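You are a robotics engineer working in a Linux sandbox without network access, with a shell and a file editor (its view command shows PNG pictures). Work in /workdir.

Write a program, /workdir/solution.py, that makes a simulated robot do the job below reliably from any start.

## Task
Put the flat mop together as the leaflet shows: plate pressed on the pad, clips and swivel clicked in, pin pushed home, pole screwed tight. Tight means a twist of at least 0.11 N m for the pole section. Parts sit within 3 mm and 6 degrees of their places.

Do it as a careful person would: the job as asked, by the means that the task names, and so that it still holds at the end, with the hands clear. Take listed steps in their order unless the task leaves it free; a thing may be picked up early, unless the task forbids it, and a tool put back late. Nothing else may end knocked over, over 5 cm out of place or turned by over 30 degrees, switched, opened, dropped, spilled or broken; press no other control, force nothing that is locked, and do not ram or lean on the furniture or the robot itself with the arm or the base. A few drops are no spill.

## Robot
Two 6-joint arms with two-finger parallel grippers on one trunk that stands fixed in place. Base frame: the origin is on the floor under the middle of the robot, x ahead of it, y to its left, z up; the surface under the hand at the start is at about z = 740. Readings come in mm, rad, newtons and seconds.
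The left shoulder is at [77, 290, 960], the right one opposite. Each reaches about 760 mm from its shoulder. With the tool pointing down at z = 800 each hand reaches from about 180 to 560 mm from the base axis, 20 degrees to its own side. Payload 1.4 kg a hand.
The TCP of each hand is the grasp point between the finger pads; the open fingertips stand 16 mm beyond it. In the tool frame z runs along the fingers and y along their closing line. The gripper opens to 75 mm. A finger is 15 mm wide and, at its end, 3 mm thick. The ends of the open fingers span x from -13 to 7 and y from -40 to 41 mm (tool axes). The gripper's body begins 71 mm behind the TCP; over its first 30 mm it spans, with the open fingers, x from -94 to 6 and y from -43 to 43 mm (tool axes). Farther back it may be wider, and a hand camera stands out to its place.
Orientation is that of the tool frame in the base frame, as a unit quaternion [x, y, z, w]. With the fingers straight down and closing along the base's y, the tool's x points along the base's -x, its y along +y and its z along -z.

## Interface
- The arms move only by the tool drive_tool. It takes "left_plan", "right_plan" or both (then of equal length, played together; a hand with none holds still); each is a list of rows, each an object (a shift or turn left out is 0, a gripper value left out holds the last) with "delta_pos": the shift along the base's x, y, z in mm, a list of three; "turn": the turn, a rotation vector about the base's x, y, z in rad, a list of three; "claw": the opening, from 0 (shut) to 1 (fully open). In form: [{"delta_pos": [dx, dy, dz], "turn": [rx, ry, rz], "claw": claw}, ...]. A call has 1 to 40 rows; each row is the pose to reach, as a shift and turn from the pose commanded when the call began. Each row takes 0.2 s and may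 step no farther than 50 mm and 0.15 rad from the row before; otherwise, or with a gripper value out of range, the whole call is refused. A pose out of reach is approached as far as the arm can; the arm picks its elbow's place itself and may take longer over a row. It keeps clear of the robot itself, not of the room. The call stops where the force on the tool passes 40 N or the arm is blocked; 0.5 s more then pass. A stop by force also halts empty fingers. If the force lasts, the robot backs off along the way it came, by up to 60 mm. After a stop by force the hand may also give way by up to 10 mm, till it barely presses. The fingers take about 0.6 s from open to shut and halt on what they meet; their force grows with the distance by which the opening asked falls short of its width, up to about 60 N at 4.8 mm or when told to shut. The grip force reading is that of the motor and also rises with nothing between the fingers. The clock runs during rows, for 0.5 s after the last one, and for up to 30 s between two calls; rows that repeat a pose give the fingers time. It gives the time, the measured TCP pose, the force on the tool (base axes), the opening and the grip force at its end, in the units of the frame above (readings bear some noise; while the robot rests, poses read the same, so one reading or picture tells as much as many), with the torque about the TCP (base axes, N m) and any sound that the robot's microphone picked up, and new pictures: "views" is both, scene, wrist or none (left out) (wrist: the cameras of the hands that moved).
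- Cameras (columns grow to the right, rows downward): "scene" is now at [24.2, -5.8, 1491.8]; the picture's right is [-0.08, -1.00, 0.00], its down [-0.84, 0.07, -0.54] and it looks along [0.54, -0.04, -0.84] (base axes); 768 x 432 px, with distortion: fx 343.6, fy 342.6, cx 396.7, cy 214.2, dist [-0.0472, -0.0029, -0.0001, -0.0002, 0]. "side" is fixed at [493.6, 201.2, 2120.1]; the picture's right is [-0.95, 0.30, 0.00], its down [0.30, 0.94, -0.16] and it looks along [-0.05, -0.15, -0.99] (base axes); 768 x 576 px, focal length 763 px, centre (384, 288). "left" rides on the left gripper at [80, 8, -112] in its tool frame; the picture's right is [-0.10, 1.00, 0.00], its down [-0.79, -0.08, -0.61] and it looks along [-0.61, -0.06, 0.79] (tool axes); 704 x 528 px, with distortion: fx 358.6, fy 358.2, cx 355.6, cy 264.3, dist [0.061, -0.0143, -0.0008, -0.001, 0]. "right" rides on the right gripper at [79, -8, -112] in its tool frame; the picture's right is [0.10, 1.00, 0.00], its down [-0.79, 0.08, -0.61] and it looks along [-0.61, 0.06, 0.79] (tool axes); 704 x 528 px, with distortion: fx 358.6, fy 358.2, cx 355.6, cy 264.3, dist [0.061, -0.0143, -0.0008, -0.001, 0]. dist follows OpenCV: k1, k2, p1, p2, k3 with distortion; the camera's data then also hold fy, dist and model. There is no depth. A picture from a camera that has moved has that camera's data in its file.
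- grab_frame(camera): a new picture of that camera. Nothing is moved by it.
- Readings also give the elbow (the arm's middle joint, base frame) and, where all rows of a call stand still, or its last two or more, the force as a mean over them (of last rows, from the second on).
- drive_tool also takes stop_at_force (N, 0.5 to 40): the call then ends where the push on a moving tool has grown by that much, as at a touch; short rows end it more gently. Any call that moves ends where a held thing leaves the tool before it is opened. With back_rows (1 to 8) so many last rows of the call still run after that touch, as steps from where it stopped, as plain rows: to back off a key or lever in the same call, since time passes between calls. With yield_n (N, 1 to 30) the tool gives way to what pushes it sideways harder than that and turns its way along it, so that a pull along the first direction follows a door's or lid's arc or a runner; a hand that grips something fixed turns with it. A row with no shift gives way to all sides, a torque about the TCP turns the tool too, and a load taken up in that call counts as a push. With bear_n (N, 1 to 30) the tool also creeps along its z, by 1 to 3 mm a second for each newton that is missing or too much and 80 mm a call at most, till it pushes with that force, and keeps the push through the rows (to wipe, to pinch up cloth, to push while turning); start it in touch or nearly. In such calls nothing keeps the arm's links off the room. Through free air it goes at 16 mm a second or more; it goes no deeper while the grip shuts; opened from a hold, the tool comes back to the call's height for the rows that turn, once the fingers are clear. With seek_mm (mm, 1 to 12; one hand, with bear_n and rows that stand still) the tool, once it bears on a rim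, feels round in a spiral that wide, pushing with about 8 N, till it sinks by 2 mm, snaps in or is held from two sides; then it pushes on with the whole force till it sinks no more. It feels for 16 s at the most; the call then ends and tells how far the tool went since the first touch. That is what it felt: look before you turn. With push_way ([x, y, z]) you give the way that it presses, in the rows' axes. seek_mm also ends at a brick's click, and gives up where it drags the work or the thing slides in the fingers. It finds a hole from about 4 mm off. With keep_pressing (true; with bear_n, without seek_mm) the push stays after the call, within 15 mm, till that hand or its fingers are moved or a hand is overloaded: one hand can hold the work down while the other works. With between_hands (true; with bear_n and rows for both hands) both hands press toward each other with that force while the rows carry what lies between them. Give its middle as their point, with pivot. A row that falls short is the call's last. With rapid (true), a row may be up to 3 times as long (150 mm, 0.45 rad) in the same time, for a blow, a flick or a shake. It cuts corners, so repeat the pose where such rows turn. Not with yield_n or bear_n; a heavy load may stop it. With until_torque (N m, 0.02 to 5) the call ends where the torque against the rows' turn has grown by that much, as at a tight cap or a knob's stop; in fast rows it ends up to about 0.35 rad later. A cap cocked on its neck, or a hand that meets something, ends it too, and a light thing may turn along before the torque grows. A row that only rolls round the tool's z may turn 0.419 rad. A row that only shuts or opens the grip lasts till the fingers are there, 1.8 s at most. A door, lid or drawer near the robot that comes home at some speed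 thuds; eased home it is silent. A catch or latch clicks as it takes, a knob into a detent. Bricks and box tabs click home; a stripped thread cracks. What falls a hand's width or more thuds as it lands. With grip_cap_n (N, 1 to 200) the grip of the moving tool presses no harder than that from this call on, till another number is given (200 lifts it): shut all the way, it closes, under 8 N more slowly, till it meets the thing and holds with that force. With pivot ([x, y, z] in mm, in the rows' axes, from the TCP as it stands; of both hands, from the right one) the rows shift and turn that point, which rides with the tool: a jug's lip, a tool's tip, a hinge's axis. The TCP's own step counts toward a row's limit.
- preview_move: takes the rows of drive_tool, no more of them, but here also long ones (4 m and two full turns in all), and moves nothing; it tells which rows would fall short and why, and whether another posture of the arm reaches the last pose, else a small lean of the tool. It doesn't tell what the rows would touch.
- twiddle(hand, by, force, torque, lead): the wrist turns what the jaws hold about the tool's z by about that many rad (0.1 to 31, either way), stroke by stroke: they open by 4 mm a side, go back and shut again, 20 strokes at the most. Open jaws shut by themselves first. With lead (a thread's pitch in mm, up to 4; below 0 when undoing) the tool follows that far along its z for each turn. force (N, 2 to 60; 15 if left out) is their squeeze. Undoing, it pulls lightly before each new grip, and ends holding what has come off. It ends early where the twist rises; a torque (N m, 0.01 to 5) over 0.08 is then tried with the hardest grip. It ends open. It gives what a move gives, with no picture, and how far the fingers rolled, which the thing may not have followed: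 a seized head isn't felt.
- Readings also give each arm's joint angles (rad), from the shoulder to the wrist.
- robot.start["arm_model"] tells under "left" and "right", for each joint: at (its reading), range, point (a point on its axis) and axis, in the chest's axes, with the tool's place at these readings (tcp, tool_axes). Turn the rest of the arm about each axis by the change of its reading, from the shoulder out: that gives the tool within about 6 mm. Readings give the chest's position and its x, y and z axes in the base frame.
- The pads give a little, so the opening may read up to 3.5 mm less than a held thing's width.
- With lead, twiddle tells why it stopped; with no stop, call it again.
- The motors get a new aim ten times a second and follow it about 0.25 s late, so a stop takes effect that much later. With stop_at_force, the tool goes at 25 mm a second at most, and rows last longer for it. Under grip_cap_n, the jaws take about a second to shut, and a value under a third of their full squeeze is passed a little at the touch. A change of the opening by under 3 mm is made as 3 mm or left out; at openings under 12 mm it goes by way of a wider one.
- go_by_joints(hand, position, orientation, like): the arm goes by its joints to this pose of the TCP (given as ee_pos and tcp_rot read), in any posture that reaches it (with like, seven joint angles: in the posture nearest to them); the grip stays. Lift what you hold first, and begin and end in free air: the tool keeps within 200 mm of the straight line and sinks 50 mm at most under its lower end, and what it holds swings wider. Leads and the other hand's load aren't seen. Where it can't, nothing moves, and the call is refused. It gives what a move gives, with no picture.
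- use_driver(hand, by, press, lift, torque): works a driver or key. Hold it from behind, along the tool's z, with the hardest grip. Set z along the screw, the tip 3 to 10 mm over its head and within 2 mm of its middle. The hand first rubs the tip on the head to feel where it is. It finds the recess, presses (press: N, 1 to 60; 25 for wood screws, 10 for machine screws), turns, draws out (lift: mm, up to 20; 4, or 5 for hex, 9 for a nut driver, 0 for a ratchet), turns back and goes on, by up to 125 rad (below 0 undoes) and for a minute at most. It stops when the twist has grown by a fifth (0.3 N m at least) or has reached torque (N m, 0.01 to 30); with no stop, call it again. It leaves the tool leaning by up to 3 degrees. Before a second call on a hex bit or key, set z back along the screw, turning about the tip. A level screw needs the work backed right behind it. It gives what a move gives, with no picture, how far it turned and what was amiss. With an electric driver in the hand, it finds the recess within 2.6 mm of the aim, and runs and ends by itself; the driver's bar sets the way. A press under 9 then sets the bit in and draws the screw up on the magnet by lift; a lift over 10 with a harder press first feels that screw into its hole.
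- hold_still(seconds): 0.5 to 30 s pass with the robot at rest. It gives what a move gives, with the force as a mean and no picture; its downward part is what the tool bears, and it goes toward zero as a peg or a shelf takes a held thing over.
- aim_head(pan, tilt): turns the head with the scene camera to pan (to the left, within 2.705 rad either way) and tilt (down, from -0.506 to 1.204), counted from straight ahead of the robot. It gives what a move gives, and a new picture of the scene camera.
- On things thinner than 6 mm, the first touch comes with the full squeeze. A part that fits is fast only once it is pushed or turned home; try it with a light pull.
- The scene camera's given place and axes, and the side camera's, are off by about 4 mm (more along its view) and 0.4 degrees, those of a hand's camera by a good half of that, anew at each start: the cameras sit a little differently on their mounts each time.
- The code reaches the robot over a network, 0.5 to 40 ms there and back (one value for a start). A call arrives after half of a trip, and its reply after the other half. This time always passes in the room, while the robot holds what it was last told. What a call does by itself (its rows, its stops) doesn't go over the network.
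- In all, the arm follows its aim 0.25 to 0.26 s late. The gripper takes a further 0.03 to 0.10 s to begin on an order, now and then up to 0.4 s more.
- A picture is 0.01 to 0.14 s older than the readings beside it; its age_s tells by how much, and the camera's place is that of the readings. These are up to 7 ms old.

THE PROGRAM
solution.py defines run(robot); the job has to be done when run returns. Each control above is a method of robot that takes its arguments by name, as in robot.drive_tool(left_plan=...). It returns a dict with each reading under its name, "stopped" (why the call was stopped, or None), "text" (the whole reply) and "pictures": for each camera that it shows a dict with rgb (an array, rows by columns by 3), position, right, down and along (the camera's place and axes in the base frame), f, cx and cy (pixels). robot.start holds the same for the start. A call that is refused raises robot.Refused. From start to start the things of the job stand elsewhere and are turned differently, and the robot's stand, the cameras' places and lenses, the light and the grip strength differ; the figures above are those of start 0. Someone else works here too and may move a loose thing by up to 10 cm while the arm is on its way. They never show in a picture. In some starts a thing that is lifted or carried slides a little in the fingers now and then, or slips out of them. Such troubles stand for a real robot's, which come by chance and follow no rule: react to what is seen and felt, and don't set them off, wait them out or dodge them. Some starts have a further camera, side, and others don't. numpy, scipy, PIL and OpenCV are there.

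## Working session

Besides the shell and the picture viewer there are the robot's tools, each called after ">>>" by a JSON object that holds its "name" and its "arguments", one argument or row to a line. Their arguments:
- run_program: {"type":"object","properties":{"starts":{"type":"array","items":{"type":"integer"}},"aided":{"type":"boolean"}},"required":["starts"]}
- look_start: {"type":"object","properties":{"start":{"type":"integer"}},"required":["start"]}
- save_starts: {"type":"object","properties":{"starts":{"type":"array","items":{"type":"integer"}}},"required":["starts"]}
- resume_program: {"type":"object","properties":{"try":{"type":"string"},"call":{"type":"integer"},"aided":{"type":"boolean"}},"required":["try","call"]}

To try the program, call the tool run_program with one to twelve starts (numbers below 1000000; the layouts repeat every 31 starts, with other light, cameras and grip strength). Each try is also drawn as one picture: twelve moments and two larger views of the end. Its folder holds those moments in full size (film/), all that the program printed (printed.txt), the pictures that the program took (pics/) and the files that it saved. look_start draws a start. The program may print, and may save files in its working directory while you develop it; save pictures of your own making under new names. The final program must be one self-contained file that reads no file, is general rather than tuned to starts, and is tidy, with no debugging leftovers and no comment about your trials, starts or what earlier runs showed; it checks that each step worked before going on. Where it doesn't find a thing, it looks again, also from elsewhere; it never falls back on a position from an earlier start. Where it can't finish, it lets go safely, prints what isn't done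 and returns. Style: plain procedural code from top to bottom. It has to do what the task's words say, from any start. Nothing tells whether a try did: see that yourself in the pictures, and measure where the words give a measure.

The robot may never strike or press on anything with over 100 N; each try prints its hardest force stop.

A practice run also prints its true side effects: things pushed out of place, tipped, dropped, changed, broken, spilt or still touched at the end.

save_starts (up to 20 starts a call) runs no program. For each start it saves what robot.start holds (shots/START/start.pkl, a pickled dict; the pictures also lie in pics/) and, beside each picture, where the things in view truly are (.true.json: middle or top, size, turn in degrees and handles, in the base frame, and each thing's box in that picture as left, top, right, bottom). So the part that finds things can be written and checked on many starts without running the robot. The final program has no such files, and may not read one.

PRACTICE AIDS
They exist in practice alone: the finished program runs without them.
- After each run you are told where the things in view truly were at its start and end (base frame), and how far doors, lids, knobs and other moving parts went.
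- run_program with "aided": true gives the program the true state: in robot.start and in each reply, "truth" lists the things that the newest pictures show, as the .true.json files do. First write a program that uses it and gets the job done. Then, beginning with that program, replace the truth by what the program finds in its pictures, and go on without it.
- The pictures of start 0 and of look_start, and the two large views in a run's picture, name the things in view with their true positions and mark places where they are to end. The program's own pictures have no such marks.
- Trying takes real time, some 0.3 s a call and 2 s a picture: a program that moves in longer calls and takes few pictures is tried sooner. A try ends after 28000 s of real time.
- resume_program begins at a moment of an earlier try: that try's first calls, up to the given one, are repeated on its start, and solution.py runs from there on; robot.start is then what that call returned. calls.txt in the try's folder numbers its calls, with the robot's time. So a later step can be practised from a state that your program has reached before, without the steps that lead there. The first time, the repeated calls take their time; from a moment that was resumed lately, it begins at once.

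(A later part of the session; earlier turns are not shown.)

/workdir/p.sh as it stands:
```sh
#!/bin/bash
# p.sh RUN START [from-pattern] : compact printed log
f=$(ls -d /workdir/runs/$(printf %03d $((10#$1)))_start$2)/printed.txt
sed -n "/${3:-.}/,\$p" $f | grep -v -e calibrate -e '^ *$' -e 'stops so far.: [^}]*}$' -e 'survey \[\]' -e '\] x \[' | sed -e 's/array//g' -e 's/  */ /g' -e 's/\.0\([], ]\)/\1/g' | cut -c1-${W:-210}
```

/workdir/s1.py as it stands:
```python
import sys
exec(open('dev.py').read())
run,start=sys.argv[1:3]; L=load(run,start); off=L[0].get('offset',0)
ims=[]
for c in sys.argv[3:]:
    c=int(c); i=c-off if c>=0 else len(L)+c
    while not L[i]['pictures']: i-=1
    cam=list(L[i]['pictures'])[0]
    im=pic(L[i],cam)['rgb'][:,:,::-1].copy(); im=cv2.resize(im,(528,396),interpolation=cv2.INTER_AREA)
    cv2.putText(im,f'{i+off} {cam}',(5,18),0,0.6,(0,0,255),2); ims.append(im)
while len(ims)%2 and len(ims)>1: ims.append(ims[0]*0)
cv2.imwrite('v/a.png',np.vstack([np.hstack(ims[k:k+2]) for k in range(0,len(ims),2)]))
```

View /workdir/v/a.png

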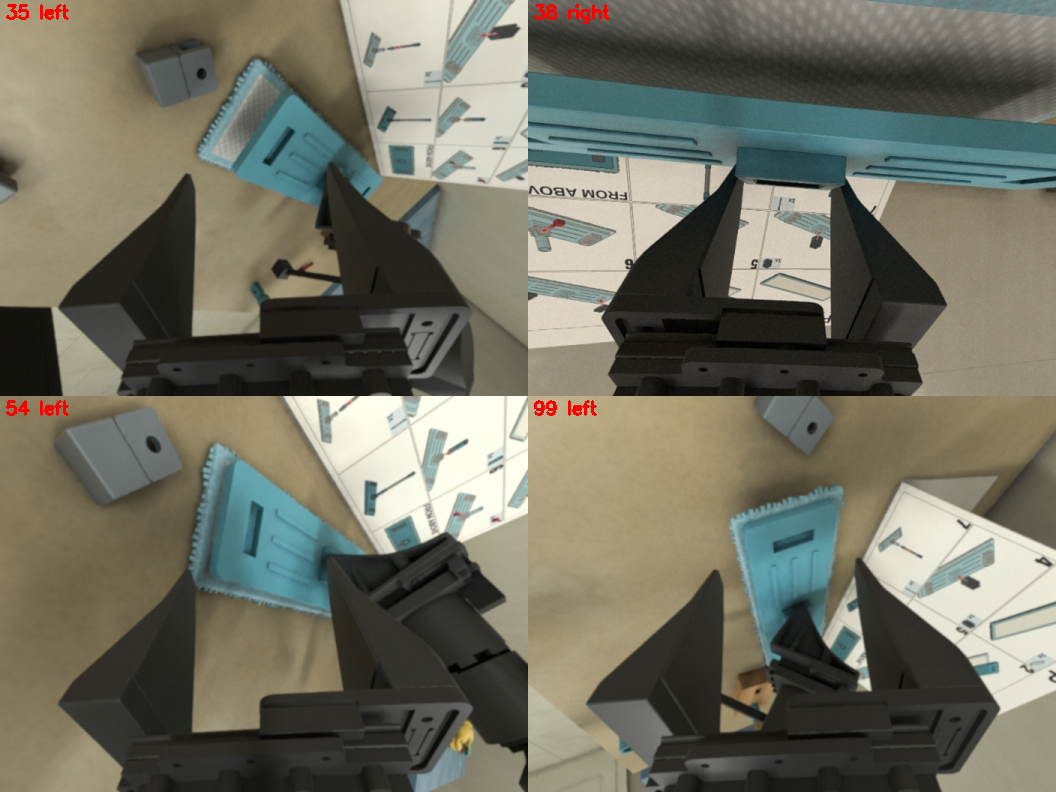

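```bash
cd /workdir && W=200 ./p.sh 38 6 | grep -v " stroke \| route \| load " | awk -F'[[ ]' '$2<445' | head -120
```

```text
[2 t=7] STEP things found
[4 t=8] survey {'leaflet': 0.93, 'plate': 0.83, 'pad': 0.71, 'holder': 0.51, 'pole': 0.63, 'socket': 0.74, 'pin': 0.71, 'fork': 0.81, 'clip1': 0.85, 'clip2': 0.84}
[17 t=42] STEP plate pressed on the pad
[19 t=44] spot socket (0.78, 109, 0.78, ([ 0.45, -8.27, -0.92, -0.08, -0.78, -6.36]))
[21 t=47] spot socket (0.79, 114, 9, ([-0.73, 0.66, 1.07, 0.73, -0.27, -0.29]))
[23 t=51] spot socket (0.8, 115, 9, ([-1.48, 2.3 , -1.09, 0.05, 0.15, -0.01]))
[24 t=54] at grasp [-1.51 -0.55 -0.31 0.1 0.42 0.01]
[30 t=66] set down socket [-1.01 0.11 -0.69 0.22 -0.07 0.03]
[33 t=68] spot socket (0.87, 124, 9, ([ 0.76, -0.03, 0.83, -1.15, -0.7 , 0.45]))
[35 t=72] spot pad (1, 175, 9, ([-0.59, -7.86, 0.72, 0.14, -0.37, -3.16]))
[37 t=75] plan plate right final 48.6 tilts [10. 10.] [ 511.29 -121.24 749. ]
[42 t=85] at grasp [-0.02 0.18 0.89 0.01 -0.34 -0.04]
[54 t=103] pad 2 0.89 0.91 262 [-0.5 0.25 32.7 0.21 -0.09 -0.23] <pad [510, -115, 744] -98 0> <plate [510, -114, 795] -98 0>
[58 t=107] landing 9 0.88 [ 0.52 -0.42 -0.15 -0.06 0.01 0.06] [ 1.18 -0.15 11.97 0.06 -0.13 0.18] <pad [510, -115, 744] -98 0> <plate [510, -114, 774] -97 0>
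[66 t=118] landing 4.5 0.86 [ 1.63 -0.08 -0.19 -0.03 0.02 0.16] [ 1.74 0.49 5.85 0.06 -0.02 -0.06] <pad [510, -115, 744] -98 0> <plate [510, -114, 768] -98 0>
[76 t=134] landing 4.5 0.81 [ 2.13 0.42 0.01 0.02 -0.05 0.17] [0.66 0.82 4.16 0.07 0.23 0. ] <pad [510, -115, 744] -98 0> <plate [509, -114, 766] -98 0>
[84 t=146] landing 4.5 0.81 [ 2.48 0.14 0.03 0.02 -0.05 0.12] [ 0.4 0.21 3.98 0.09 0.08 -0.09] <pad [510, -115, 744] -98 0> <plate [508, -114, 766] -98 0>
[86 t=148] went on 3.9776771394660955 [ 1.18 0.12 -0.65]
[99 t=163] lifted 86 [-0.07 0. 0.02 0.1 ] <pad [510, -115, 744] -98 0> <plate [508, -114, 796] -98 0>
[100 t=163] pad 2 0.9 0.99 210 [-1.09 1.25 34.97 -0.08 -0.09 -0.18] <pad [510, -115, 744] -98 0> <plate [508, -114, 796] -98 0>
[104 t=166] landing 9 0.93 [ 0.7 -0.27 -0.09 -0.01 -0. -0.04] [ 0.73 0.45 10.34 0.16 -0.09 -0. ] <pad [510, -115, 744] -98 0> <plate [510, -115, 772] -98 0>
[116 t=186] landing 4.5 0.92 [ 1.39 0.42 -0.17 -0.06 0.04 0.02] [ 0.73 1.26 4.66 0.14 0.1 -0.16] <pad [510, -115, 744] -98 0> <plate [509, -114, 766] -98 0>
[122 t=194] landing 4.5 0.94 [ 1.39 0.66 -0.22 -0.06 0.07 -0.02] [ 0.34 0.18 6.29 -0.14 -0.14 -0.14] <pad [510, -115, 744] -98 0> <plate [509, -116, 768] -98 0>
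[124 t=196] went on 6.294144594519366 [ 0.91 0.76 -0.62]
[137 t=213] lifted 142 [-0.07 0. 0.03 0.13] <pad [510, -115, 744] -98 0> <plate [508, -116, 796] -98 0>
[138 t=213] pad 2 0.91 0.98 282 [-1.74 -0.88 34.99 0.01 -0.03 -0.16] <pad [510, -115, 744] -98 0> <plate [508, -116, 796] -98 0>
[144 t=220] landing 9 0.93 [ 0.46 0.17 0.12 -0.05 -0.03 0.06] [ 0.86 0.49 10.74 0.04 -0.23 0.17] <pad [510, -115, 744] -98 0> <plate [510, -115, 772] -97 0>
[148 t=224] landing 4.5 0.92 [ 0.99 0.18 0.11 -0.06 -0.04 0.05] [ 0.57 0.25 4.54 0.01 -0.06 0.08] <pad [510, -115, 744] -98 0> <plate [510, -115, 766] -97 0>
[150 t=226] went on 4.541198312110055 [1.41 0.8 0.41]
[163 t=244] lifted 146 [-0.07 0.01 0.03 0.13] <pad [510, -115, 744] -98 0> <plate [508, -114, 794] -98 0>
[164 t=244] pad 2 0.91 0.98 283 [-1.4 0.87 33.63 -0.03 0.13 -0.13] <pad [510, -115, 744] -98 0> <plate [508, -114, 794] -98 0>
[168 t=248] landing 9 0.92 [ 0.11 -0.12 0.05 0.01 -0.04 0.02] [ 0.55 0.57 11.7 0.23 -0.35 0.19] <pad [510, -115, 744] -98 0> <plate [510, -114, 772] -97 0>
[172 t=252] landing 4.5 0.93 [ 0.07 0.11 0.01 0.05 -0.05 -0. ] [ 0.42 0.11 7.33 -0.03 -0.3 -0.06] <pad [510, -115, 744] -98 0> <plate [510, -115, 768] -98 0>
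[176 t=256] landing 4.5 0.92 [-0. -0.31 -0.03 0.09 -0.06 -0. ] [-0.04 -0.21 7.42 -0.17 -0.33 -0.15] <pad [510, -115, 744] -98 0> <plate [510, -115, 768] -98 0>
[188 t=276] landing 4.5 0.9 [-0.17 -1.03 -0.01 0.04 -0.06 -0.05] [-0.34 -0.92 4.04 0.01 -0. -0.05] <pad [510, -115, 744] -98 0> <plate [510, -114, 765] -97 0>
[194 t=284] landing 4.5 0.84 [-0.74 -1.12 -0.13 0.06 -0. -0.11] [-0.75 0.03 3.35 -0.35 0.17 -0.21] <pad [510, -115, 744] -98 0> <plate [509, -114, 764] -98 0>
[196 t=285] went on 3.3511194331966863 [-0.36 0.96 0.79]
[209 t=303] lifted 105 [0.15 0.16 0.17 0.18] <pad [506, -116, 774] -97 0> <plate [507, -114, 791] -97 0>
[210 t=309] STEP first clip clicked in
[210 t=309] bench [370. 0. 749.] 54.4309905374282 3.4760806789843675
[213 t=316] set down plate [ 1.73 1.98 0.29 0.48 -0.3 0.06]
[221 t=333] spot clip1 (0.67, 57, 0.63, ([12.05, -2.79, -4.49, -4.68, -2.68, -1.4 ]))
[221 t=333] plan clip1 left final 26 tilts [5.43 0. ] [447.05 111.08 752.7 ]
[223 t=335] spot clip1 (0.72, 61, 9, ([ 0.62, -0.01, 0.49, 0.44, 0.5 , -1.07]))
[225 t=339] spot clip1 (0.74, 62, 9, ([-0.96, -0.88, 0.23, 0.6 , 0.75, -0.16]))
[226 t=342] at grasp [-0.35 0.32 0.05 0.26 -0.03 0.1 ]
[234 t=351] seat clip1 0.82 0.88 [ 0.42 2.22 20.77 -0.08 0.02 -0.04] <plate [365, 2, 761] -123 0> <clip [437, 116, 784] 57 1> <clip [326, 300, 751] 62 0>
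[237 t=361] went on [-0.35 0.18 2.31]
[238 t=361] seat clip1 0.96 0.85 [-0.17 0.57 2.64 1.59 0.22 -0.13] <plate [365, 2, 761] -123 0> <clip [438, 115, 766] 57 2> <clip [326, 300, 751] 62 0>
[238 t=361] insert clip1 0 2.6 0.6 [-1.3 0.6 2.7]
[240 t=363] press 6 [0.7 0.1 7.4] []
[242 t=364] press 11 [-0.4 -0.1 12.9] []
[244 t=365] press 15 [ 0.6 -0.6 17.2] []
[246 t=367] press 19 [ 1.7 0. 20.9] []
[248 t=368] press 24 [ 0. 0.4 25.3] []
[250 t=369] press 29 [ 0.5 0.9 31.2] []
[252 t=370] press 29 [ 0.9 0.4 29.2] []
[254 t=372] press 29 [-1.5 0.9 30.2] []
[256 t=373] press 34 [ 0.8 -0.2 34.6] []
[264 t=385] press 6 [ 0.3 -0.5 5.4] []
[266 t=386] press 11 [-0.5 1.8 11.2] []
[268 t=388] REPLY drive_tool None {'heard': 'snap'}
[268 t=388] press 15 [ 0.5 -0.2 16.3] ['snap']
[271 t=391] STEP second clip clicked in
[277 t=410] spot clip2 (0.93, 78, 0.88, ([15.6 , -2.06, -1.34, 0.17, -0.13, -2.73]))
[277 t=410] plan clip2 left final 26 tilts [10.03 10. ] [ 289.77 -110.85 752.7 ]
[279 t=413] spot clip2 (0.94, 79, 9, ([ 1.32, 0.97, -0.22, -0.13, -0.04, 0.02]))
[281 t=416] spot clip2 (0.93, 78, 9, ([-0.02, -0.02, -0.21, 0.04, -0.2 , 0.1 ]))
[283 t=423] at grasp [-0.25 0.4 1.47 -0.09 -0.3 0. ]
[291 t=435] seat clip2 0.92 0.85 [ 0.32 1.19 19.56 0.56 0.07 -0.44] <plate [364, 0, 761] -123 0> <clip [437, 114, 764] 57 0> <clip [290, -113, 783] 57 0>
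[293 t=441] went on [-0.06 0.72 1.53]
[294 t=441] seat clip2 0.91 0.86 [ 0.38 0.38 1.75 -0.03 0.25 0.07] <plate [364, 0, 761] -123 0> <clip [437, 114, 764] 57 0> <clip [291, -113, 765] 57 0>
[294 t=441] insert clip2 0 1.7 0.5 [ 0. -0.6 2.1]
[296 t=443] press 6 [-0.2 1. 5.6] []
[298 t=444] press 11 [-0.5 -0.5 12.2] []
[300 t=446] press 15 [ 0.3 -0.1 14.8] []
[302 t=447] REPLY drive_tool None {'heard': 'snap'}
[302 t=447] press 19 [ 0.5 -0.7 19.8] ['snap']
[306 t=452] STEP fork clicked in
[309 t=463] plan plate right final 40.6 tilts [5. 5.] [405. -5. 749.]
[314 t=473] at grasp [-0.66 -0.27 -0.17 0.04 -0.19 -0.24]
[317 t=475] bench [405. -5. 749.] 20.05352282957881 0.6655133774073645
[320 t=482] set down plate [-0.87 0.78 -0.03 -0.05 0.17 0.14]
[328 t=496] spot fork (0.72, 80, 0.8, ([ 11.91, -12.41, -0.97, -0.2 , -0.06, -4.99]))
[328 t=496] plan fork left relay 34 tilts [50.05 40. ] [350. 220. 740.]
[330 t=503] spot fork (0.84, 108, 9, ([-2.05, 2.17, -2.49, 0.79, 0.56, 0.41]))
[332 t=506] spot fork (0.63, 56, 9, ([1.02, 1.85, 0.07, 0.15, 0.02, 0.91]))
[333 t=510] at grasp [ 0.34 -0.17 -0.61 0.13 0.05 0.26]
[339 t=521] set down fork [2.14 0.39 0.78 0.04 0.02 0.1 ]
[342 t=524] spot fork (0.57, 52, 9, ([ 0.52, 1.34, -0.43, 0.08, 0.2 , 0.22]))
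[342 t=524] plan fork left final 26 tilts [4.78 5. ] [404.69 -4.55 752.5 ]
[344 t=529] spot fork (0.76, 96, 9, ([-0.9 , 0.33, -0.69, 0.27, -0.15, -0.36]))
[346 t=532] spot fork (0.77, 97, 9, ([ 0.44, -0.79, 0.17, -0.09, -0.17, -0.07]))
[347 t=536] at grasp [-0.72 0.04 -1.36 0.04 0.06 0. ]
[355 t=545] seat fork 0.7 0.88 [ 2.11 1.56 29.82 -0.2 -0.16 -0.22] <plate [400, -1, 761] -157 0> <fork [400, 1, 809] 23 2>
[359 t=559] went on [ 0.77 -0.13 14.05]
[360 t=559] seat fork 0.68 0.9 [-0.14 -0.18 14.23 0.73 1.11 0.34] <plate [399, -1, 761] -157 0> <fork [400, -1, 793] 23 2>
[361 t=562] went on [-0.41 0.03 -0.02]
[362 t=562] seat fork 0.63 0.87 [-1.06 0.43 0.73 1.25 1.3 0.1 ] <plate [399, -1, 761] -157 0> <fork [400, -1, 779] 23 2>
[362 t=562] insert fork 0 0.7 1.1 [0.2 0. 2.6]
[364 t=564] press 6 [0.3 0.7 9.2] []
[366 t=565] press 11 [-1.3 0.9 12.7] []
[368 t=567] REPLY drive_tool None {'heard': 'snap'}
[368 t=567] press 15 [ 0. -0.6 16.9] ['snap']
[372 t=571] STEP socket set in the fork
[375 t=582] plan socket right final 29 tilts [20.73 20. ] [403.53 -5.49 777.5 ]
[377 t=586] spot socket (0.86, 124, 9, ([-1.96, 1.48, 0.39, 0.53, -0.08, 0.36]))
[379 t=589] spot socket (0.83, 119, 9, ([ 0.6 , 1.38, -0.85, -0.03, 0.25, 0.2 ]))
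[380 t=593] at grasp [-0.64 0.52 -0.51 -0.02 0.2 0.02]
[388 t=605] seat socket 0.65 0.75 [ 0.92 1.23 35.53 0.36 -0.05 0.2 ] <plate [400, -1, 761] -157 0> <socket [399, -3, 855] -157 1>
[392 t=619] went on [ 0.56 1.11 16.69]
[393 t=619] seat socket 0.59 0.75 [-0.6 -1.43 16.17 -0.35 -0.01 0.43] <plate [400, -1, 761] -157 0> <socket [400, -1, 837] -157 0>
[394 t=623] went on [ 0.24 1.26 -0.99]
[395 t=623] seat socket 0.4 0.78 [-1.24 -2.8 -0.64 -1.76 0.73 0.45] <plate [400, -1, 761] -157 0> <socket [400, -1, 819] -157 0>
[395 t=623] insert socket 0 -0.6 3.1 [-0.3 -0.4 3. ]
[399 t=632] seat socket 0.79 0.76 [ 0.93 3.24 36.44 0.91 -0.75 -2.4 ] <plate [400, -1, 761] -157 0> <socket [400, -3, 855] -158 2>
[411 t=655] went on [ 0.22 -0.33 18.71]
[413 t=655] seat socket 0.7 0.75 [ 0.08 -0.57 18.94 -0.32 0.01 0.89] <plate [400, -1, 761] -157 0> <socket [399, 0, 838] -155 1>
[415 t=658] went on [0.63 0.75 1.96]
[417 t=658] seat socket 0.48 0.77 [-1.13 0.12 2.32 -0.3 0.66 0.94] <plate [400, -1, 761] -157 0> <socket [400, 0, 821] -156 2>
```

```bash
cd /workdir && W=200 ./p.sh 38 6 | grep -v " stroke \| route " | awk -F'[[ ]' '$2>=417 && $2<475' | head -50; python3 s1.py 38 6 395 417 425 427
```

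```text
[417 t=658] seat socket 0.48 0.77 [-1.13 0.12 2.32 -0.3 0.66 0.94] <plate [400, -1, 761] -157 0> <socket [400, 0, 821] -156 2>
[419 t=661] went on [ 1.22 -0.34 -0.3 ]
[421 t=661] seat socket 0.44 0.78 [-1.3 0.23 0.42 -0.17 0.53 1.06] <plate [400, -1, 761] -157 0> <socket [400, -1, 819] -156 1>
[421 t=661] insert socket 1 0.4 1.3 [-0.1 0.2 5. ]
[428 t=684] in seat socket 2 0.75 105 [-1.25 2.9 -1.02 2.27 1.1 0.42] <plate [400, -1, 761] -157 0> <socket [400, -1, 819] -157 0>
[428 t=684] TROUBLE the socket isn't in its place
[434 t=694] look round {'leaflet': 0.93, 'holder': 0.53, 'pole': 0.62, 'socket': 0.34, 'pin': 0.72} {'socket'}
[434 t=694] STEP socket set in the fork
[438 t=701] plan plate right final 40.6 tilts [5. 5.] [420. -45. 749.]
[444 t=715] at grasp [ 1.64 1.72 18.64 0.5 -0.55 0.03]
[445 t=716] TROUBLE the right hand doesn't hold the plate
[451 t=726] look round {'leaflet': 0.93, 'plate': 0.68, 'holder': 0.52, 'pole': 0.62, 'socket': 0.3, 'pin': 0.72} {'socket', 'plate'}
[453 t=732] STEP socket set in the fork
[457 t=736] plan plate right final 40.6 tilts [10. 10.] [390. 75. 749.]
[463 t=749] at grasp [ 4.62 4.07 20.78 0.87 -0.95 0.07]
[464 t=751] TROUBLE the right hand doesn't hold the plate
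[470 t=762] look round {'leaflet': 0.93, 'plate': 0.65, 'holder': 0.52, 'pole': 0.63, 'socket': 0.21, 'pin': 0.71} {'socket', 'plate'}
[472 t=767] STEP socket set in the fork
```

View /workdir/v/a.png

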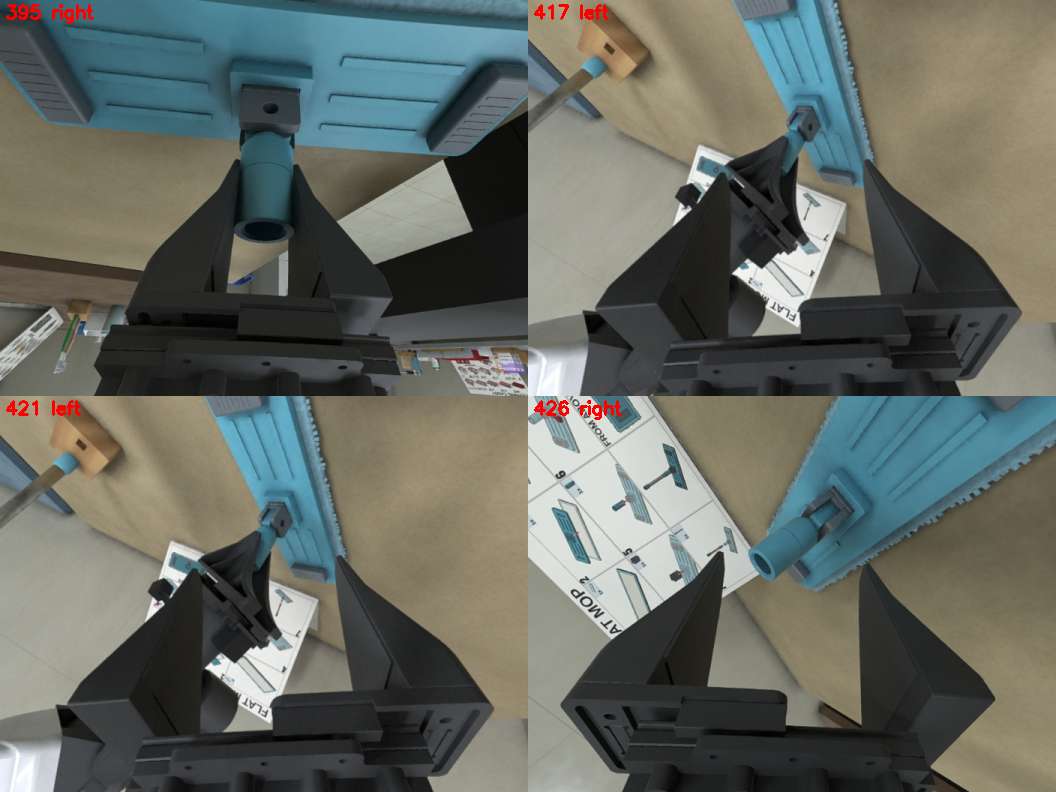

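```bash
cd /workdir && W=190 ./p.sh 38 8 | grep -v " stroke \| route \| spot " | awk -F'[[ ]' '$2>=286 && $2<600' | head -110
```

```text
[286 t=531] in seat socket 2 0.74 115 [-0.63 1.79 -0.82 1.28 0.09 -0.56] <plate [471, -10, 761] -160 0> <socket [470, -11, 819] -160 0>
[286 t=531] STEP pin pushed home
[290 t=537] plan pin right final 16 tilts [25.27 35. ] [473.71 -31.01 791.5 ]
[295 t=548] at grasp [ 0.23 -0.13 0.12 -0.13 -0.05 0.12]
[298 t=551] load pin 0.72 17 [-0.27 -0.21 -1.84 0.2 -5.67 -0.55]
[300 t=557] load pin 0.9 23 [-0.32 0.08 -0.9 0. -3.99 -0.03]
[302 t=557] seat pin 0.88 0.73 [ -1.3 -55.03 1.91 4.44 -0.16 -0.31] <plate [471, -10, 761] -160 0> <pin [490, -68, 793] 19 4>
[305 t=563] refit pin 2 0.93 52 [-0.04 0.12 -0.09 0. -0.4 -0.06] <pin [490, -68, 793] 19 4> <section [609, -401, 885] -94 0>
[307 t=563] seat pin 0.91 0.7 [ -1.01 -54.1 1.45 4.56 -0.53 -0.28] <plate [471, -10, 761] -160 0> <pin [490, -68, 793] 19 4>
[307 t=563] hold 13.040737304836998 True 0 83.69744407683783 [ 59. 45. 107. -8. 124. -22.]
[319 t=582] seat pin 0.75 0.65 [ -2.24 -42.57 -3.08 0.78 0.39 -0.21] <plate [471, -10, 761] -160 0> <pin [485, -56, 787] 19 1>
[323 t=589] went on [ 10.96 -29.41 1.72]
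[325 t=589] seat pin 0.86 0.64 [ 0.08 -32.46 1.57 -2.05 0.12 -0.51] <plate [471, -10, 761] -160 0> <pin [484, -46, 792] 19 2>
[325 t=589] insert pin 0 32.5 1.6 [-2.1 -1.9 1.7]
[329 t=593] seat pin 0.81 0.64 [ -2.17 -41.6 -4.46 0.43 0.72 0.2 ] <plate [471, -10, 761] -160 0> <pin [484, -55, 785] 20 1>
[337 t=607] went on [ 11.22 -32.06 0.83]
[339 t=607] seat pin 0.9 0.64 [ -0.66 -34.61 0.18 -1.21 -0.01 -0.84] <plate [471, -10, 761] -160 0> <pin [483, -48, 790] 19 2>
[339 t=607] insert pin 1 34.6 0.7 [ 1.9 -0.8 1.1]
[343 t=611] seat pin 0.79 0.65 [ -1.23 -41.17 -0.4 1.02 0.05 -0.07] <plate [471, -10, 761] -160 0> <pin [485, -54, 790] 20 1>
[355 t=632] went on [ 10.66 -30.27 0.96]
[357 t=632] seat pin 0.89 0.64 [ 0.23 -32.88 1.24 -1.66 0.16 -0.69] <plate [471, -10, 761] -160 0> <pin [484, -46, 791] 19 2>
[357 t=632] insert pin 2 32.9 1.3 [-1.3 -1.6 2.5]
[361 t=636] seat pin 0.83 0.63 [ -1.89 -41.73 -4.42 0.95 0.57 -0.01] <plate [471, -10, 761] -160 0> <pin [484, -55, 786] 20 1>
[377 t=667] went on [ 10.69 -30.47 1.25]
[379 t=667] seat pin 0.83 0.64 [ -0.32 -32.97 1.2 -1.27 0.14 -1.07] <plate [471, -10, 761] -160 0> <pin [483, -46, 791] 19 1>
[379 t=667] insert pin 3 33 1.2 [ 0.9 -0.5 1.8]
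[383 t=671] seat pin 0.84 0.64 [ -1.01 -40.97 -3.86 1.04 0.64 0.01] <plate [471, -10, 761] -160 0> <pin [485, -53, 786] 20 1>
[391 t=686] went on [ 11.19 -31.59 1.82]
[393 t=686] seat pin 0.88 0.65 [ -1.44 -34.33 0.48 -1.47 0.27 -0.7 ] <plate [471, -10, 761] -160 0> <pin [483, -47, 790] 19 2>
[393 t=686] insert pin 4 34.3 1.5 [ 0. -2. 1.6]
[397 t=690] seat pin 0.8 0.64 [ -1.15 -40.11 -3.93 1.18 0.36 -0.12] <plate [471, -10, 761] -160 0> <pin [485, -53, 786] 20 1>
[405 t=704] went on [ 9.2 -32.41 -3.8 ]
[407 t=704] seat pin 0.87 0.64 [ -0.84 -34.53 -4.43 -1.75 0.72 -0.54] <plate [471, -10, 761] -160 0> <pin [483, -48, 785] 19 3>
[407 t=704] insert pin 5 34.5 4.5 [-0.6 -0.8 0.3]
[411 t=708] seat pin 0.79 0.63 [ -3.55 -41.31 -5.46 0.78 1.01 -0.11] <plate [471, -10, 761] -160 0> <pin [483, -55, 784] 20 2>
[419 t=723] went on [ 11.52 -31.53 1.64]
[421 t=723] seat pin 0.84 0.64 [ -2.05 -34.71 1.96 -1.81 0.06 -0.46] <plate [471, -10, 761] -160 0> <pin [482, -48, 792] 20 2>
[421 t=723] insert pin 6 34.7 2.8 [ 2. -1. -0.2]
[425 t=727] seat pin 0.83 0.63 [ -1.89 -40.86 -3.45 0.89 0.6 0.34] <plate [471, -10, 761] -160 0> <pin [484, -54, 787] 20 1>
[433 t=741] went on [ 10.9 -31.84 -0.58]
[435 t=741] seat pin 0.87 0.64 [ 0.54 -34.69 -2.46 -0.96 0.17 -0.82] <plate [471, -10, 761] -160 0> <pin [484, -47, 787] 19 2>
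[435 t=741] insert pin 7 34.7 2.5 [ 2.5 -0.4 -0.8]
[439 t=745] seat pin 0.81 0.64 [ -0.69 -41.17 -0.64 0.24 -0.02 -0.01] <plate [471, -10, 761] -160 0> <pin [485, -53, 789] 20 1>
[449 t=764] went on [ 10.3 -30.51 0.85]
[451 t=764] seat pin 0.85 0.64 [ 0.5 -32.68 1.63 -1.49 0.2 -0.54] <plate [471, -10, 761] -160 0> <pin [484, -45, 792] 19 2>
[451 t=764] insert pin 8 32.7 1.7 [ 0. -1.5 1.3]
[455 t=768] seat pin 0.8 0.63 [ -1.38 -41.19 -2.84 1.4 0.47 -0.2 ] <plate [471, -10, 761] -160 0> <pin [485, -54, 787] 20 1>
[467 t=789] went on [ 11.42 -31.34 0.07]
[469 t=789] seat pin 0.77 0.64 [ 0.08 -34.62 -5.72 -4.96 -0.02 -0.16] <plate [471, -10, 761] -160 0> <pin [484, -47, 784] 20 6>
[469 t=789] insert pin 9 34.6 5.7 [-2. -2.2 0.5]
[469 t=789] TROUBLE the pin doesn't go into its place
[485 t=820] look round {'leaflet': 0.93, 'holder': 0.62, 'pole': 0.6, 'pin': 0.56} {'pin'}
[489 t=830] in seat socket 2 0.77 104 [ 0.21 2.67 -0.79 1.91 -0.26 -0.03] <plate [470, -10, 761] -160 0> <socket [470, -10, 819] -159 0>
[489 t=830] TROUBLE the socket isn't in its place
[495 t=840] look round {'leaflet': 0.93, 'holder': 0.64, 'pole': 0.58, 'socket': 0, 'pin': 0.58} {'socket', 'pin'}
[495 t=840] STEP socket set in the fork
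[503 t=859] examine socket 3 (0.77, 0.68, ([0. , 0.01, 1. ]), ([464.93, -6.37, 818.34])) <socket [470, -10, 819] -159 0>
[503 t=859] plan socket left final 29 tilts [30.67 30. ] [464.96 -5.06 777.5 ]
[510 t=881] at grasp [-1.32 0.65 -1.48 0.13 0.28 -0.07]
[513 t=884] load socket 0.64 50 [ 1.25 0.71 -1.88 -5.36 0.68 -7.63]
[515 t=886] load socket 0.69 69 [ 0.15 -0.16 -0.12 0.23 0.02 -0.07]
[518 t=890] seat socket 0.68 0.65 [ 0.71 -0.32 36.16 -0.63 0.42 0.8 ] <plate [470, -9, 761] -160 0> <socket [470, -8, 857] -158 1>
[522 t=904] went on [-0.04 -0.98 19.54]
[523 t=904] seat socket 0.62 0.54 [ 0.78 0.64 21.22 0.86 -0.29 -0.15] <plate [470, -9, 761] -160 0> <socket [470, -9, 840] -159 1>
[524 t=908] went on [-0. -1.76 -0.74]
[525 t=908] seat socket 0.55 0.56 [ 0.29 0.82 0.75 1.21 0.22 -0.32] <plate [470, -9, 761] -160 0> <socket [470, -9, 820] -159 1>
[525 t=908] insert socket 0 0.8 0.9 [-0.1 0.2 0.5]
[532 t=926] in seat socket 2 0.72 101 [-0.5 2.73 -0.61 1.79 0.05 -0.63] <plate [470, -9, 761] -160 0> <socket [470, -9, 819] -159 0>
[532 t=926] TROUBLE the socket isn't in its place
[538 t=937] look round {'leaflet': 0.93, 'holder': 0.62, 'pole': 0.59, 'socket': 0, 'pin': 0.56} {'socket', 'pin'}
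[538 t=937] STEP socket set in the fork
[546 t=952] examine socket 3 (0.77, 0.53, ([-0.01, -0.01, 1. ]), ([463.96, -4.11, 818.91])) <socket [470, -9, 819] -159 0>
[546 t=952] plan socket left final 29 tilts [29.21 30. ] [464.48 -5.12 777.5 ]
[552 t=970] at grasp [-0.45 0.01 0.09 0.11 -0.06 0.09]
[555 t=973] load socket 0.65 50 [ 0.2 -0.04 -0.96 0.53 -0.07 0.77]
[557 t=974] load socket 0.74 75 [ 0.2 0.12 0.18 -0.73 0.39 -0.86]
[560 t=978] seat socket 0.74 0.7 [ 1.36 0.51 37.25 -0.83 0.26 0.71] <plate [470, -9, 761] -160 0> <socket [469, -8, 858] -160 0>
[564 t=993] went on [ 1.19 -1.4 19.2 ]
[565 t=993] seat socket 0.66 0.66 [-0.54 2.19 18.49 1.16 0.55 -0.95] <plate [470, -9, 761] -160 0> <socket [470, -8, 840] -160 2>
[566 t=997] went on [ 1.23 -1.79 -0.48]
[567 t=997] seat socket 0.62 0.6 [-0.67 3.5 0.27 2.74 0.77 -1.7 ] <plate [470, -9, 761] -160 0> <socket [470, -8, 820] -160 2>
[567 t=997] insert socket 0 0.2 3.6 [ 0.3 -1.2 1.1]
[571 t=1007] seat socket 0.72 0.73 [ 0.62 -2.17 35.93 -0.14 -0.28 -0.63] <plate [470, -9, 761] -160 0> <socket [469, -7, 855] -159 1>
[579 t=1022] went on [ 0.19 -0.69 19.18]
[581 t=1022] seat socket 0.73 0.72 [ 0.81 0.97 18.76 0.45 -0.38 -0.13] <plate [470, -9, 761] -160 0> <socket [470, -9, 838] -158 0>
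[583 t=1026] went on [ 0.02 -1.13 0.05]
[585 t=1026] seat socket 0.54 0.7 [ 0.92 0.88 -0.91 0.5 -0.3 0.2 ] <plate [470, -9, 761] -160 0> <socket [470, -9, 819] -158 0>
[585 t=1026] insert socket 1 -0.9 1.3 [-1.2 0.4 3.1]
[593 t=1050] in seat socket 2 0.76 115 [ 0.49 2.22 -0.28 1.88 -0.52 0.51] <plate [470, -9, 761] -160 0> <socket [470, -9, 819] -159 0>
[593 t=1050] STEP pin pushed home
```

```bash
cd /workdir && W=190 ./p.sh 38 9 | grep -v " stroke \| route \| spot \| press " | awk -F'[[ ]' '$2>=173 && $2<535' | head -100
```

```text
[173 t=299] STEP fork clicked in
[177 t=303] plan plate left final 48.6 tilts [5. 5.] [405. 75. 749.]
[182 t=312] at grasp [-0.52 0.3 -0.05 0.13 0.39 -0.03]
[185 t=314] load plate 0.78 208 [-0.73 -0.31 0.67 0.1 -0.25 0.17]
[185 t=314] bench [405. 75. 749.] 20.05352282957881 2.974621059086969
[187 t=317] load plate 0.65 170 [-0.07 -0.07 0.09 -0.04 -0.04 -0.05]
[188 t=321] set down plate [-0.82 0.02 -0.46 -0.08 -0.01 0.06]
[195 t=329] plan fork left relay 34 tilts [50.62 40. ] [350. 260. 740.]
[200 t=342] at grasp [ 1.12 -0.6 1.18 0.29 -0.35 -0.17]
[203 t=345] load fork 0.56 42 [-0.5 0.04 0.2 0.07 -0.32 0. ]
[205 t=351] load fork 0.7 45 [ 2.71 -0.08 2.23 0.08 4.06 -0.15]
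[206 t=354] set down fork [-0.25 -0.83 0.33 -0.75 0.33 0.24]
[209 t=358] plan fork left final 26 tilts [4.55 5. ] [404.15 76.92 752.5 ]
[214 t=369] at grasp [0.11 1.07 0.03 0.05 0.18 0.32]
[217 t=372] load fork 0.53 48 [ 7.44 -0.74 1.53 1.12 9.54 -0.93]
[219 t=375] load fork 0.65 51 [ 0.4 -0.02 -0.19 0.1 0.31 -0.06]
[222 t=378] seat fork 0.63 0.87 [ 0.56 -0.27 35.88 -0.02 0.02 0.21] <plate [400, 75, 761] -160 0> <fork [408, 78, 797] 19 10>
[229 t=404] went on [ 1.28 -0.94 33.36]
[230 t=404] seat fork 0.65 0.86 [ 0.43 -0.45 35.44 -0.07 -0.31 -0.2 ] <plate [401, 75, 761] -160 0> <fork [409, 77, 797] 19 11>
[232 t=413] weave 3 [ 0.5 0.2 37.54] [ 1.1 -0.7 5.4]
[233 t=421] weave 6 [ 0.28 0.16 37.16] [ 0.2 -0.8 5. ]
[234 t=429] weave 9 [-0.22 -0.14 37.23] [-0.4 -1. 4.9]
[235 t=429] seat fork 0.59 0.87 [-1.02 -0.54 34.93 0.9 -0.87 -1.14] <plate [401, 75, 761] -160 0> <fork [407, 76, 797] 18 11>
[235 t=429] insert fork 0 34.9 1.1 [-0.4 -1. 4.9]
[239 t=438] seat fork 0.35 0.69 [ 0.54 -0.33 35.36 -0.22 -0.31 0.16] <plate [401, 75, 761] -160 0> <fork [409, 77, 797] 19 11>
[247 t=453] went on [ 0.48 -0.41 33.55]
[249 t=453] seat fork 0.36 0.67 [ 0.36 -0.42 35.26 -0.37 -0.72 -0.26] <plate [402, 75, 761] -160 0> <fork [409, 77, 797] 19 11>
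[253 t=462] weave 3 [ 0.88 -0.49 38.01] [0.7 0.2 4.8]
[255 t=470] weave 6 [ 0.38 -0.3 37.32] [-0.1 -0.1 4.6]
[257 t=478] weave 9 [ 0.15 -0.53 37.52] [ 0.3 -1.1 5.2]
[259 t=478] seat fork 0.32 0.68 [-0.74 -0.51 35.16 0.58 -0.69 -1.44] <plate [402, 75, 761] -160 0> <fork [408, 76, 797] 18 11>
[259 t=478] insert fork 1 35.2 0.9 [ 0.3 -1.1 5.2]
[263 t=482] seat fork 0.33 0.69 [-0.62 -0.36 35.55 -0.63 0.75 -0.38] <plate [402, 75, 761] -160 0> <fork [409, 77, 797] 20 10>
[273 t=500] went on [-0.88 -1.05 33.03]
[275 t=500] seat fork 0.34 0.68 [-0.61 -0.48 34.57 -0.46 -1.39 -0.39] <plate [403, 74, 761] -160 0> <fork [409, 76, 796] 20 12>
[279 t=510] weave 3 [ 0.48 -0.49 38.1 ] [ 0.3 -1.4 5.5]
[281 t=518] weave 6 [ 0.36 -0.16 37.94] [-0.9 1. 3.4]
[283 t=526] weave 9 [ 0.77 -0.48 38.15] [ 0.1 -1.4 6.4]
[285 t=526] seat fork 0.34 0.69 [-0.1 -0.44 34.93 0.26 -0.3 -0.55] <plate [403, 74, 761] -160 0> <fork [410, 76, 797] 19 11>
[285 t=526] insert fork 2 34.9 0.5 [ 0.1 -1.4 6.4]
[289 t=529] seat fork 0.34 0.69 [ 0.12 -0.33 35.02 -0.5 0.03 -0.21] <plate [403, 74, 761] -160 0> <fork [410, 76, 797] 20 10>
[299 t=548] TROUBLE something is in the left hand's way
[308 t=564] REPLY drive_tool stopped in row 10 (left hand): the held thing left the tool; the commanded pose is now the measured one {}
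[308 t=564] TROUBLE stopped in row 10 (left hand): the held thing left the tool; the commanded pose is now the measured one
[313 t=571] adrift [-0.21 0.53 0.84 -0.9 0.01 -0.16]
[314 t=572] afresh [-0.05 0.49 0.55 -0.46 0.09 -0.15]
[315 t=572] look round {'leaflet': 0.92, 'holder': 0.6, 'pole': 0.61, 'socket': 0.64, 'pin': 0.67, 'fork': 0.59} {'fork'}
[315 t=572] STEP fork clicked in
[323 t=586] examine fork 3 (0.81, 0.91, ([0.01, 1. , 0. ]), ([328.81, 288.77, 752.49])) <fork [327, 286, 753] 86 90>
[323 t=586] plan fork left relay 34 tilts [15.18 15. ] [350. 234.43 753. ]
[328 t=602] plan fork left relay 34 tilts [44.92 45. ] [350. 240. 740.]
[333 t=614] at grasp [ 0.25 1.41 -0.61 0.11 -0.07 0.09]
[336 t=617] load fork 0.69 43 [-1.37 0.01 0.69 -0.01 -0.08 -0.42]
[338 t=623] load fork 0.7 43 [-0.08 -0. 0. -0.16 -0.14 0.1 ]
[339 t=627] set down fork [ 1.78 1.86 4.64 -0.05 0.21 0.04]
[342 t=630] plan fork left final 26 tilts [4.82 5. ] [407.52 76.45 752.5 ]
[347 t=642] at grasp [-0.1 0.17 -0.38 -0.08 -0.13 0.25]
[350 t=645] load fork 0.58 51 [ 2.39 -0.36 0.84 0.46 3.1 -0.4 ]
[352 t=647] load fork 0.62 52 [-1.02 0.09 0.03 -0.04 -1.23 -0.04]
[355 t=651] seat fork 0.6 0.85 [-2.02 1.76 30.25 0.19 -0.07 0.16] <plate [406, 75, 761] -160 0> <fork [404, 77, 799] -160 3>
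[358 t=661] went on [-1.13 0.27 11.05]
[359 t=661] seat fork 0.72 0.86 [-1.81 0.13 11.52 0.28 0.09 -0.05] <plate [406, 76, 761] -160 0> <fork [406, 75, 780] -161 3>
[360 t=664] went on [-1.33 -0.65 9.41]
[361 t=664] seat fork 0.7 0.84 [-2.07 0.04 10.4 0.43 -0.21 -0.27] <plate [406, 76, 761] -160 0> <fork [406, 75, 779] -161 3>
[361 t=664] insert fork 0 10.4 2.1 [0.1 0.1 7.3]
[367 t=668] REPLY drive_tool None {'heard': 'snap'}
[371 t=673] STEP socket set in the fork
[376 t=685] plan socket right final 29 tilts [30.39 30. ] [410.19 77.11 777.5 ]
[381 t=694] at grasp [ 0.37 0.44 0.2 0.03 0.37 -0. ]
[384 t=697] load socket 0.71 75 [ 0.29 0.44 -0.37 -0.38 0.16 -0.37]
[386 t=701] load socket 0.72 75 [-0.25 0.13 -0.11 -0.11 -0.38 0.42]
[389 t=705] seat socket 0.75 0.79 [ 0.03 1.17 32.63 0.88 -0.83 0.05] <plate [406, 75, 761] -160 0> <socket [407, 75, 852] 21 2>
[395 t=728] went on [ 0.97 1.47 19.23]
[396 t=728] seat socket 0.76 0.66 [-1.49 -1.03 18.79 0. -0.12 -0.31] <plate [406, 75, 761] -160 0> <socket [407, 76, 839] 21 1>
[397 t=731] went on [ 0.02 0.41 -0.48]
[398 t=731] seat socket 0.7 0.68 [ 0.19 -1.1 -0.4 -0.2 -0.45 -0.46] <plate [406, 75, 761] -160 0> <socket [406, 76, 819] 21 1>
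[398 t=731] insert socket 0 -0.4 1.1 [-0.9 -0.5 1.2]
[405 t=751] in seat socket 2 0.72 93 [-1.87 -1.57 -0.8 -0.83 1.21 0.92] <plate [406, 75, 761] -160 0> <socket [407, 75, 819] 20 0>
[405 t=751] TROUBLE the socket isn't in its place
[410 t=760] look round {'leaflet': 0.92, 'holder': 0.62, 'pole': 0.6, 'socket': 0, 'pin': 0.67} {'socket'}
[410 t=760] STEP socket set in the fork
[418 t=773] examine socket 3 (0.79, 0.74, ([-0., -0., 1.]), ([411.06, 76.7 , 818.4 ])) <socket [407, 75, 819] 20 0>
[418 t=773] plan socket left final 29 tilts [29.93 30. ] [410.64 76.2 777.5 ]
[423 t=787] at grasp [ 1.1 1.63 0.47 -0.18 -0.06 0.11]
[426 t=789] load socket 0.59 45 [-0.87 -1.42 -0.41 0.8 -1.34 -1.65]
[428 t=790] load socket 0.62 60 [ 0.47 0.36 -0.53 -0.74 -0.09 -0.83]
[431 t=794] seat socket 0.62 0.8 [ 1.56 -1.64 34.45 -0.18 -0.12 -0.85] <plate [406, 76, 761] -160 0> <socket [404, 76, 854] 28 2>
[435 t=808] went on [ 0.55 -0.54 25.07]
[436 t=808] seat socket 0.61 0.77 [-0.73 0.51 25.34 -0.1 -0.12 1.31] <plate [406, 76, 761] -160 0> <socket [407, 76, 845] 29 1>
[437 t=817] weave 3 [-1.09 0.46 25.42] [-0.7 1.1 5.3]
[438 t=825] weave 6 [-0.72 0.21 25.55] [-0.9 1.1 4. ]
[439 t=832] weave 9 [-1.32 0.22 25.58] [-1.9 -0.2 2.9]
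[440 t=832] seat socket 0.72 0.82 [ 0.98 -0.21 25.52 0.32 0.46 4.3 ] <plate [407, 76, 761] -160 0> <socket [405, 75, 845] 28 1>
[440 t=832] insert socket 0 25.5 0.9 [-1.9 -0.2 2.9]
[444 t=842] seat socket 0.73 0.73 [ 0.05 -3.79 33.92 -0.25 -0.28 0.79] <plate [407, 76, 761] -160 0> <socket [405, 78, 853] 23 2>
[450 t=853] went on [-0.69 0.95 23.63]
[452 t=853] seat socket 0.7 0.68 [ 1.09 0.22 24.22 0.7 -0.14 -0.04] <plate [407, 76, 761] -160 0> <socket [406, 74, 843] 23 1>
[454 t=861] weave 3 [-8.8 3.9 11.6] [ 1.7 -0.7 1.4]
[456 t=861] seat socket 0.63 0.68 [ 5.89 -0.74 10.87 -1.97 -0.98 -2.63] <plate [404, 82, 761] -160 0> <socket [399, 78, 830] 21 3>
[458 t=865] went on [-5.61 1.88 5.71]
```

```bash
cd /workdir && W=190 ./p.sh 38 9 | grep -v " route \| spot " | awk -F'[[ ]' '$2>=647' | head -40; echo;  W=190 ./p.sh 38 0 | grep -v " route \| spot " | awk -F'[[ ]' '$2>=401 && $2<500' | head -50
```

```text
[647 t=1196] in seat pin 2 0.94 60 [-0.45 -0.9 -0.45 0.8 0.11 -0.39] <plate [397, 74, 761] -149 0> <pin [401, 67, 791] 30 1>
[647 t=1196] STEP pole stood in the socket
[652 t=1209] plan pole right final 21.6 tilts [59.66 60. ] [399.48 75.48 835.5 ]
[656 t=1221] at grasp [-0.17 -0.3 -2.29 0.12 0.41 0.4 ]
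[665 t=1240] refit pole 2 0.76 73 [-1.96 -2.5 3.7 -0.65 0.6 -0.56] <pin [401, 67, 791] 30 1> <section [397, 73, 1063] 8 1>
[667 t=1240] seat pole 0.74 0.7 [-4.9 -1.46 96.11 0.39 1.26 0.29] <plate [397, 74, 761] -149 0> <section [397, 73, 1063] 8 1>
[673 t=1254] refit pole 2 0.99 15 [ -2.5 3.5 -59.33 1.2 0.5 -0.11] <pin [401, 67, 791] 30 1> <section [396, 74, 998] 9 1>
[675 t=1254] seat pole 0.53 0.71 [ 0.3 1.71 -29.39 0.87 -0.28 0.78] <plate [397, 74, 761] -149 0> <section [396, 74, 998] 9 1>
[677 t=1260] stroke 0 [ 1.57 -2.61 24.26]
[679 t=1264] stroke 1 [ 0.47 -0.17 28.09]
[681 t=1267] went on [-1.07 -1.41 14.96]
[683 t=1267] seat pole 0.02 0.69 [-1.71 1.91 14.95 0.29 0.28 0.54] <plate [397, 74, 761] -149 0> <section [394, 74, 1041] 8 1>
[683 t=1267] TROUBLE the pole or the mop isn't where it should be
[689 t=1272] TROUBLE no straight way for the right arm
[695 t=1277] TROUBLE no straight way for the right arm
[701 t=1282] TROUBLE no straight way for the right arm
[707 t=1287] TROUBLE no straight way for the right arm
[713 t=1292] TROUBLE no straight way for the right arm
[719 t=1296] TROUBLE no straight way for the right arm
[723 t=1300] press failed out of the right arm's reach
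[723 t=1300] TROUBLE no straight way for the right arm
[727 t=1304] press failed out of the right arm's reach
The hands could not be taken clear: no straight way for the right arm
Not done: pole stood in the socket, pole screwed tight
real time 1741 cpu 76 calls 728 pictures 227

[401 t=730] in seat pin 2 0.86 54 [-0.27 -1.38 0.41 -0.83 3.67 -1.85] <plate [426, 12, 761] -164 0> <pin [428, 4, 791] 15 6>
[401 t=730] STEP pole stood in the socket
[407 t=752] plan pole right final 21.6 tilts [60.12 60. ] [415.2 19.96 835.5 ]
[411 t=764] at grasp [-0.51 0.64 -0.5 0.31 0.08 -0.14]
[420 t=784] refit pole 2 0.88 91 [ 1.44 -0.92 3.09 -0.52 -0.49 0.01] <pin [428, 4, 791] 15 6> <section [424, 15, 1067] 5 1>
[422 t=784] seat pole 0.85 0.74 [-0.15 -0.17 98.94 -0.31 0.63 -0.06] <plate [426, 12, 761] -164 0> <section [424, 15, 1067] 5 1>
[428 t=797] refit pole 2 0.92 28 [ 1.21 2.04 -66.82 0.35 -0.46 -0.12] <pin [428, 4, 791] 15 6> <section [424, 14, 1003] 6 1>
[430 t=797] seat pole 0.57 0.73 [ 1.84 0.66 -31.91 -0. -0.21 0.01] <plate [426, 12, 761] -164 0> <section [424, 14, 1003] 6 1>
[432 t=804] stroke 0 [-1.28 -0.01 29.28]
[434 t=808] stroke 1 [-0.85 -0.68 29.41]
[436 t=810] went on [-1.04 -0.61 15.05]
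[438 t=810] seat pole 0.13 0.77 [-1.74 -3.03 15.68 -0.66 0.43 -0.03] <plate [426, 12, 761] -164 0> <section [424, 14, 1050] 6 1>
[438 t=810] TROUBLE the pole or the mop isn't where it should be
[454 t=843] look round {'leaflet': 0.9, 'holder': 0.82, 'pole': 0.43} {'pole'}
[454 t=843] STEP pole stood in the socket
[463 t=865] examine pole 3 (0.49, 0.6, ([-0. , -1. , 0.01]), ([ 330.45, -287.27, 755.11])) <socket [426, 12, 819] 17 0> <section [343, -283, 754] 147 90>
[463 t=865] plan pole right final 21.6 tilts [29.53 60. ] [414.95 20.19 835.5 ]
[467 t=882] at grasp [-0.8 1.01 -0.16 0.32 0.09 0.06]
[476 t=908] refit pole 2 0.83 87 [-1.35 0.92 -6.21 -0.11 0.53 0.52] <pin [428, 4, 791] 15 6> <section [424, 17, 1059] 8 1>
[478 t=908] seat pole 0.84 0.71 [ 0.29 1.28 91.27 -0.6 0.14 0.45] <plate [426, 12, 761] -164 0> <section [424, 17, 1059] 8 1>
[484 t=924] refit pole 2 0.89 100 [ 2.09 -1.28 -0.38 -0.45 -0.76 -0.15] <pin [428, 4, 791] 15 6> <section [424, 14, 1003] 8 1>
[486 t=924] seat pole 0.86 0.7 [ 0.18 -0.7 35.56 -0.88 -0.53 -0.02] <plate [426, 12, 761] -164 0> <section [424, 14, 1003] 8 1>
[488 t=929] stroke 0 [-1.94 1.09 29.88]
[490 t=933] stroke 1 [-0.48 -0.28 29.62]
[492 t=935] went on [-0.56 0.46 16.97]
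[494 t=935] seat pole 0.83 0.71 [ 1.01 -0.28 15.76 -0.17 -0.46 -0.21] <plate [426, 12, 761] -164 0> <section [425, 13, 985] 8 0>
[496 t=938] went on [ 1.26 0.05 11.99]
[498 t=938] seat pole 0.87 0.7 [ 1.5 -0.7 11.26 -0.14 -0.79 -0.33] <plate [426, 12, 761] -164 0> <section [425, 13, 980] 8 0>
[498 t=938] insert pole 0 11.3 1.7 [2.7 0.1 1.4]
[499 t=945] STEP pole screwed tight
```

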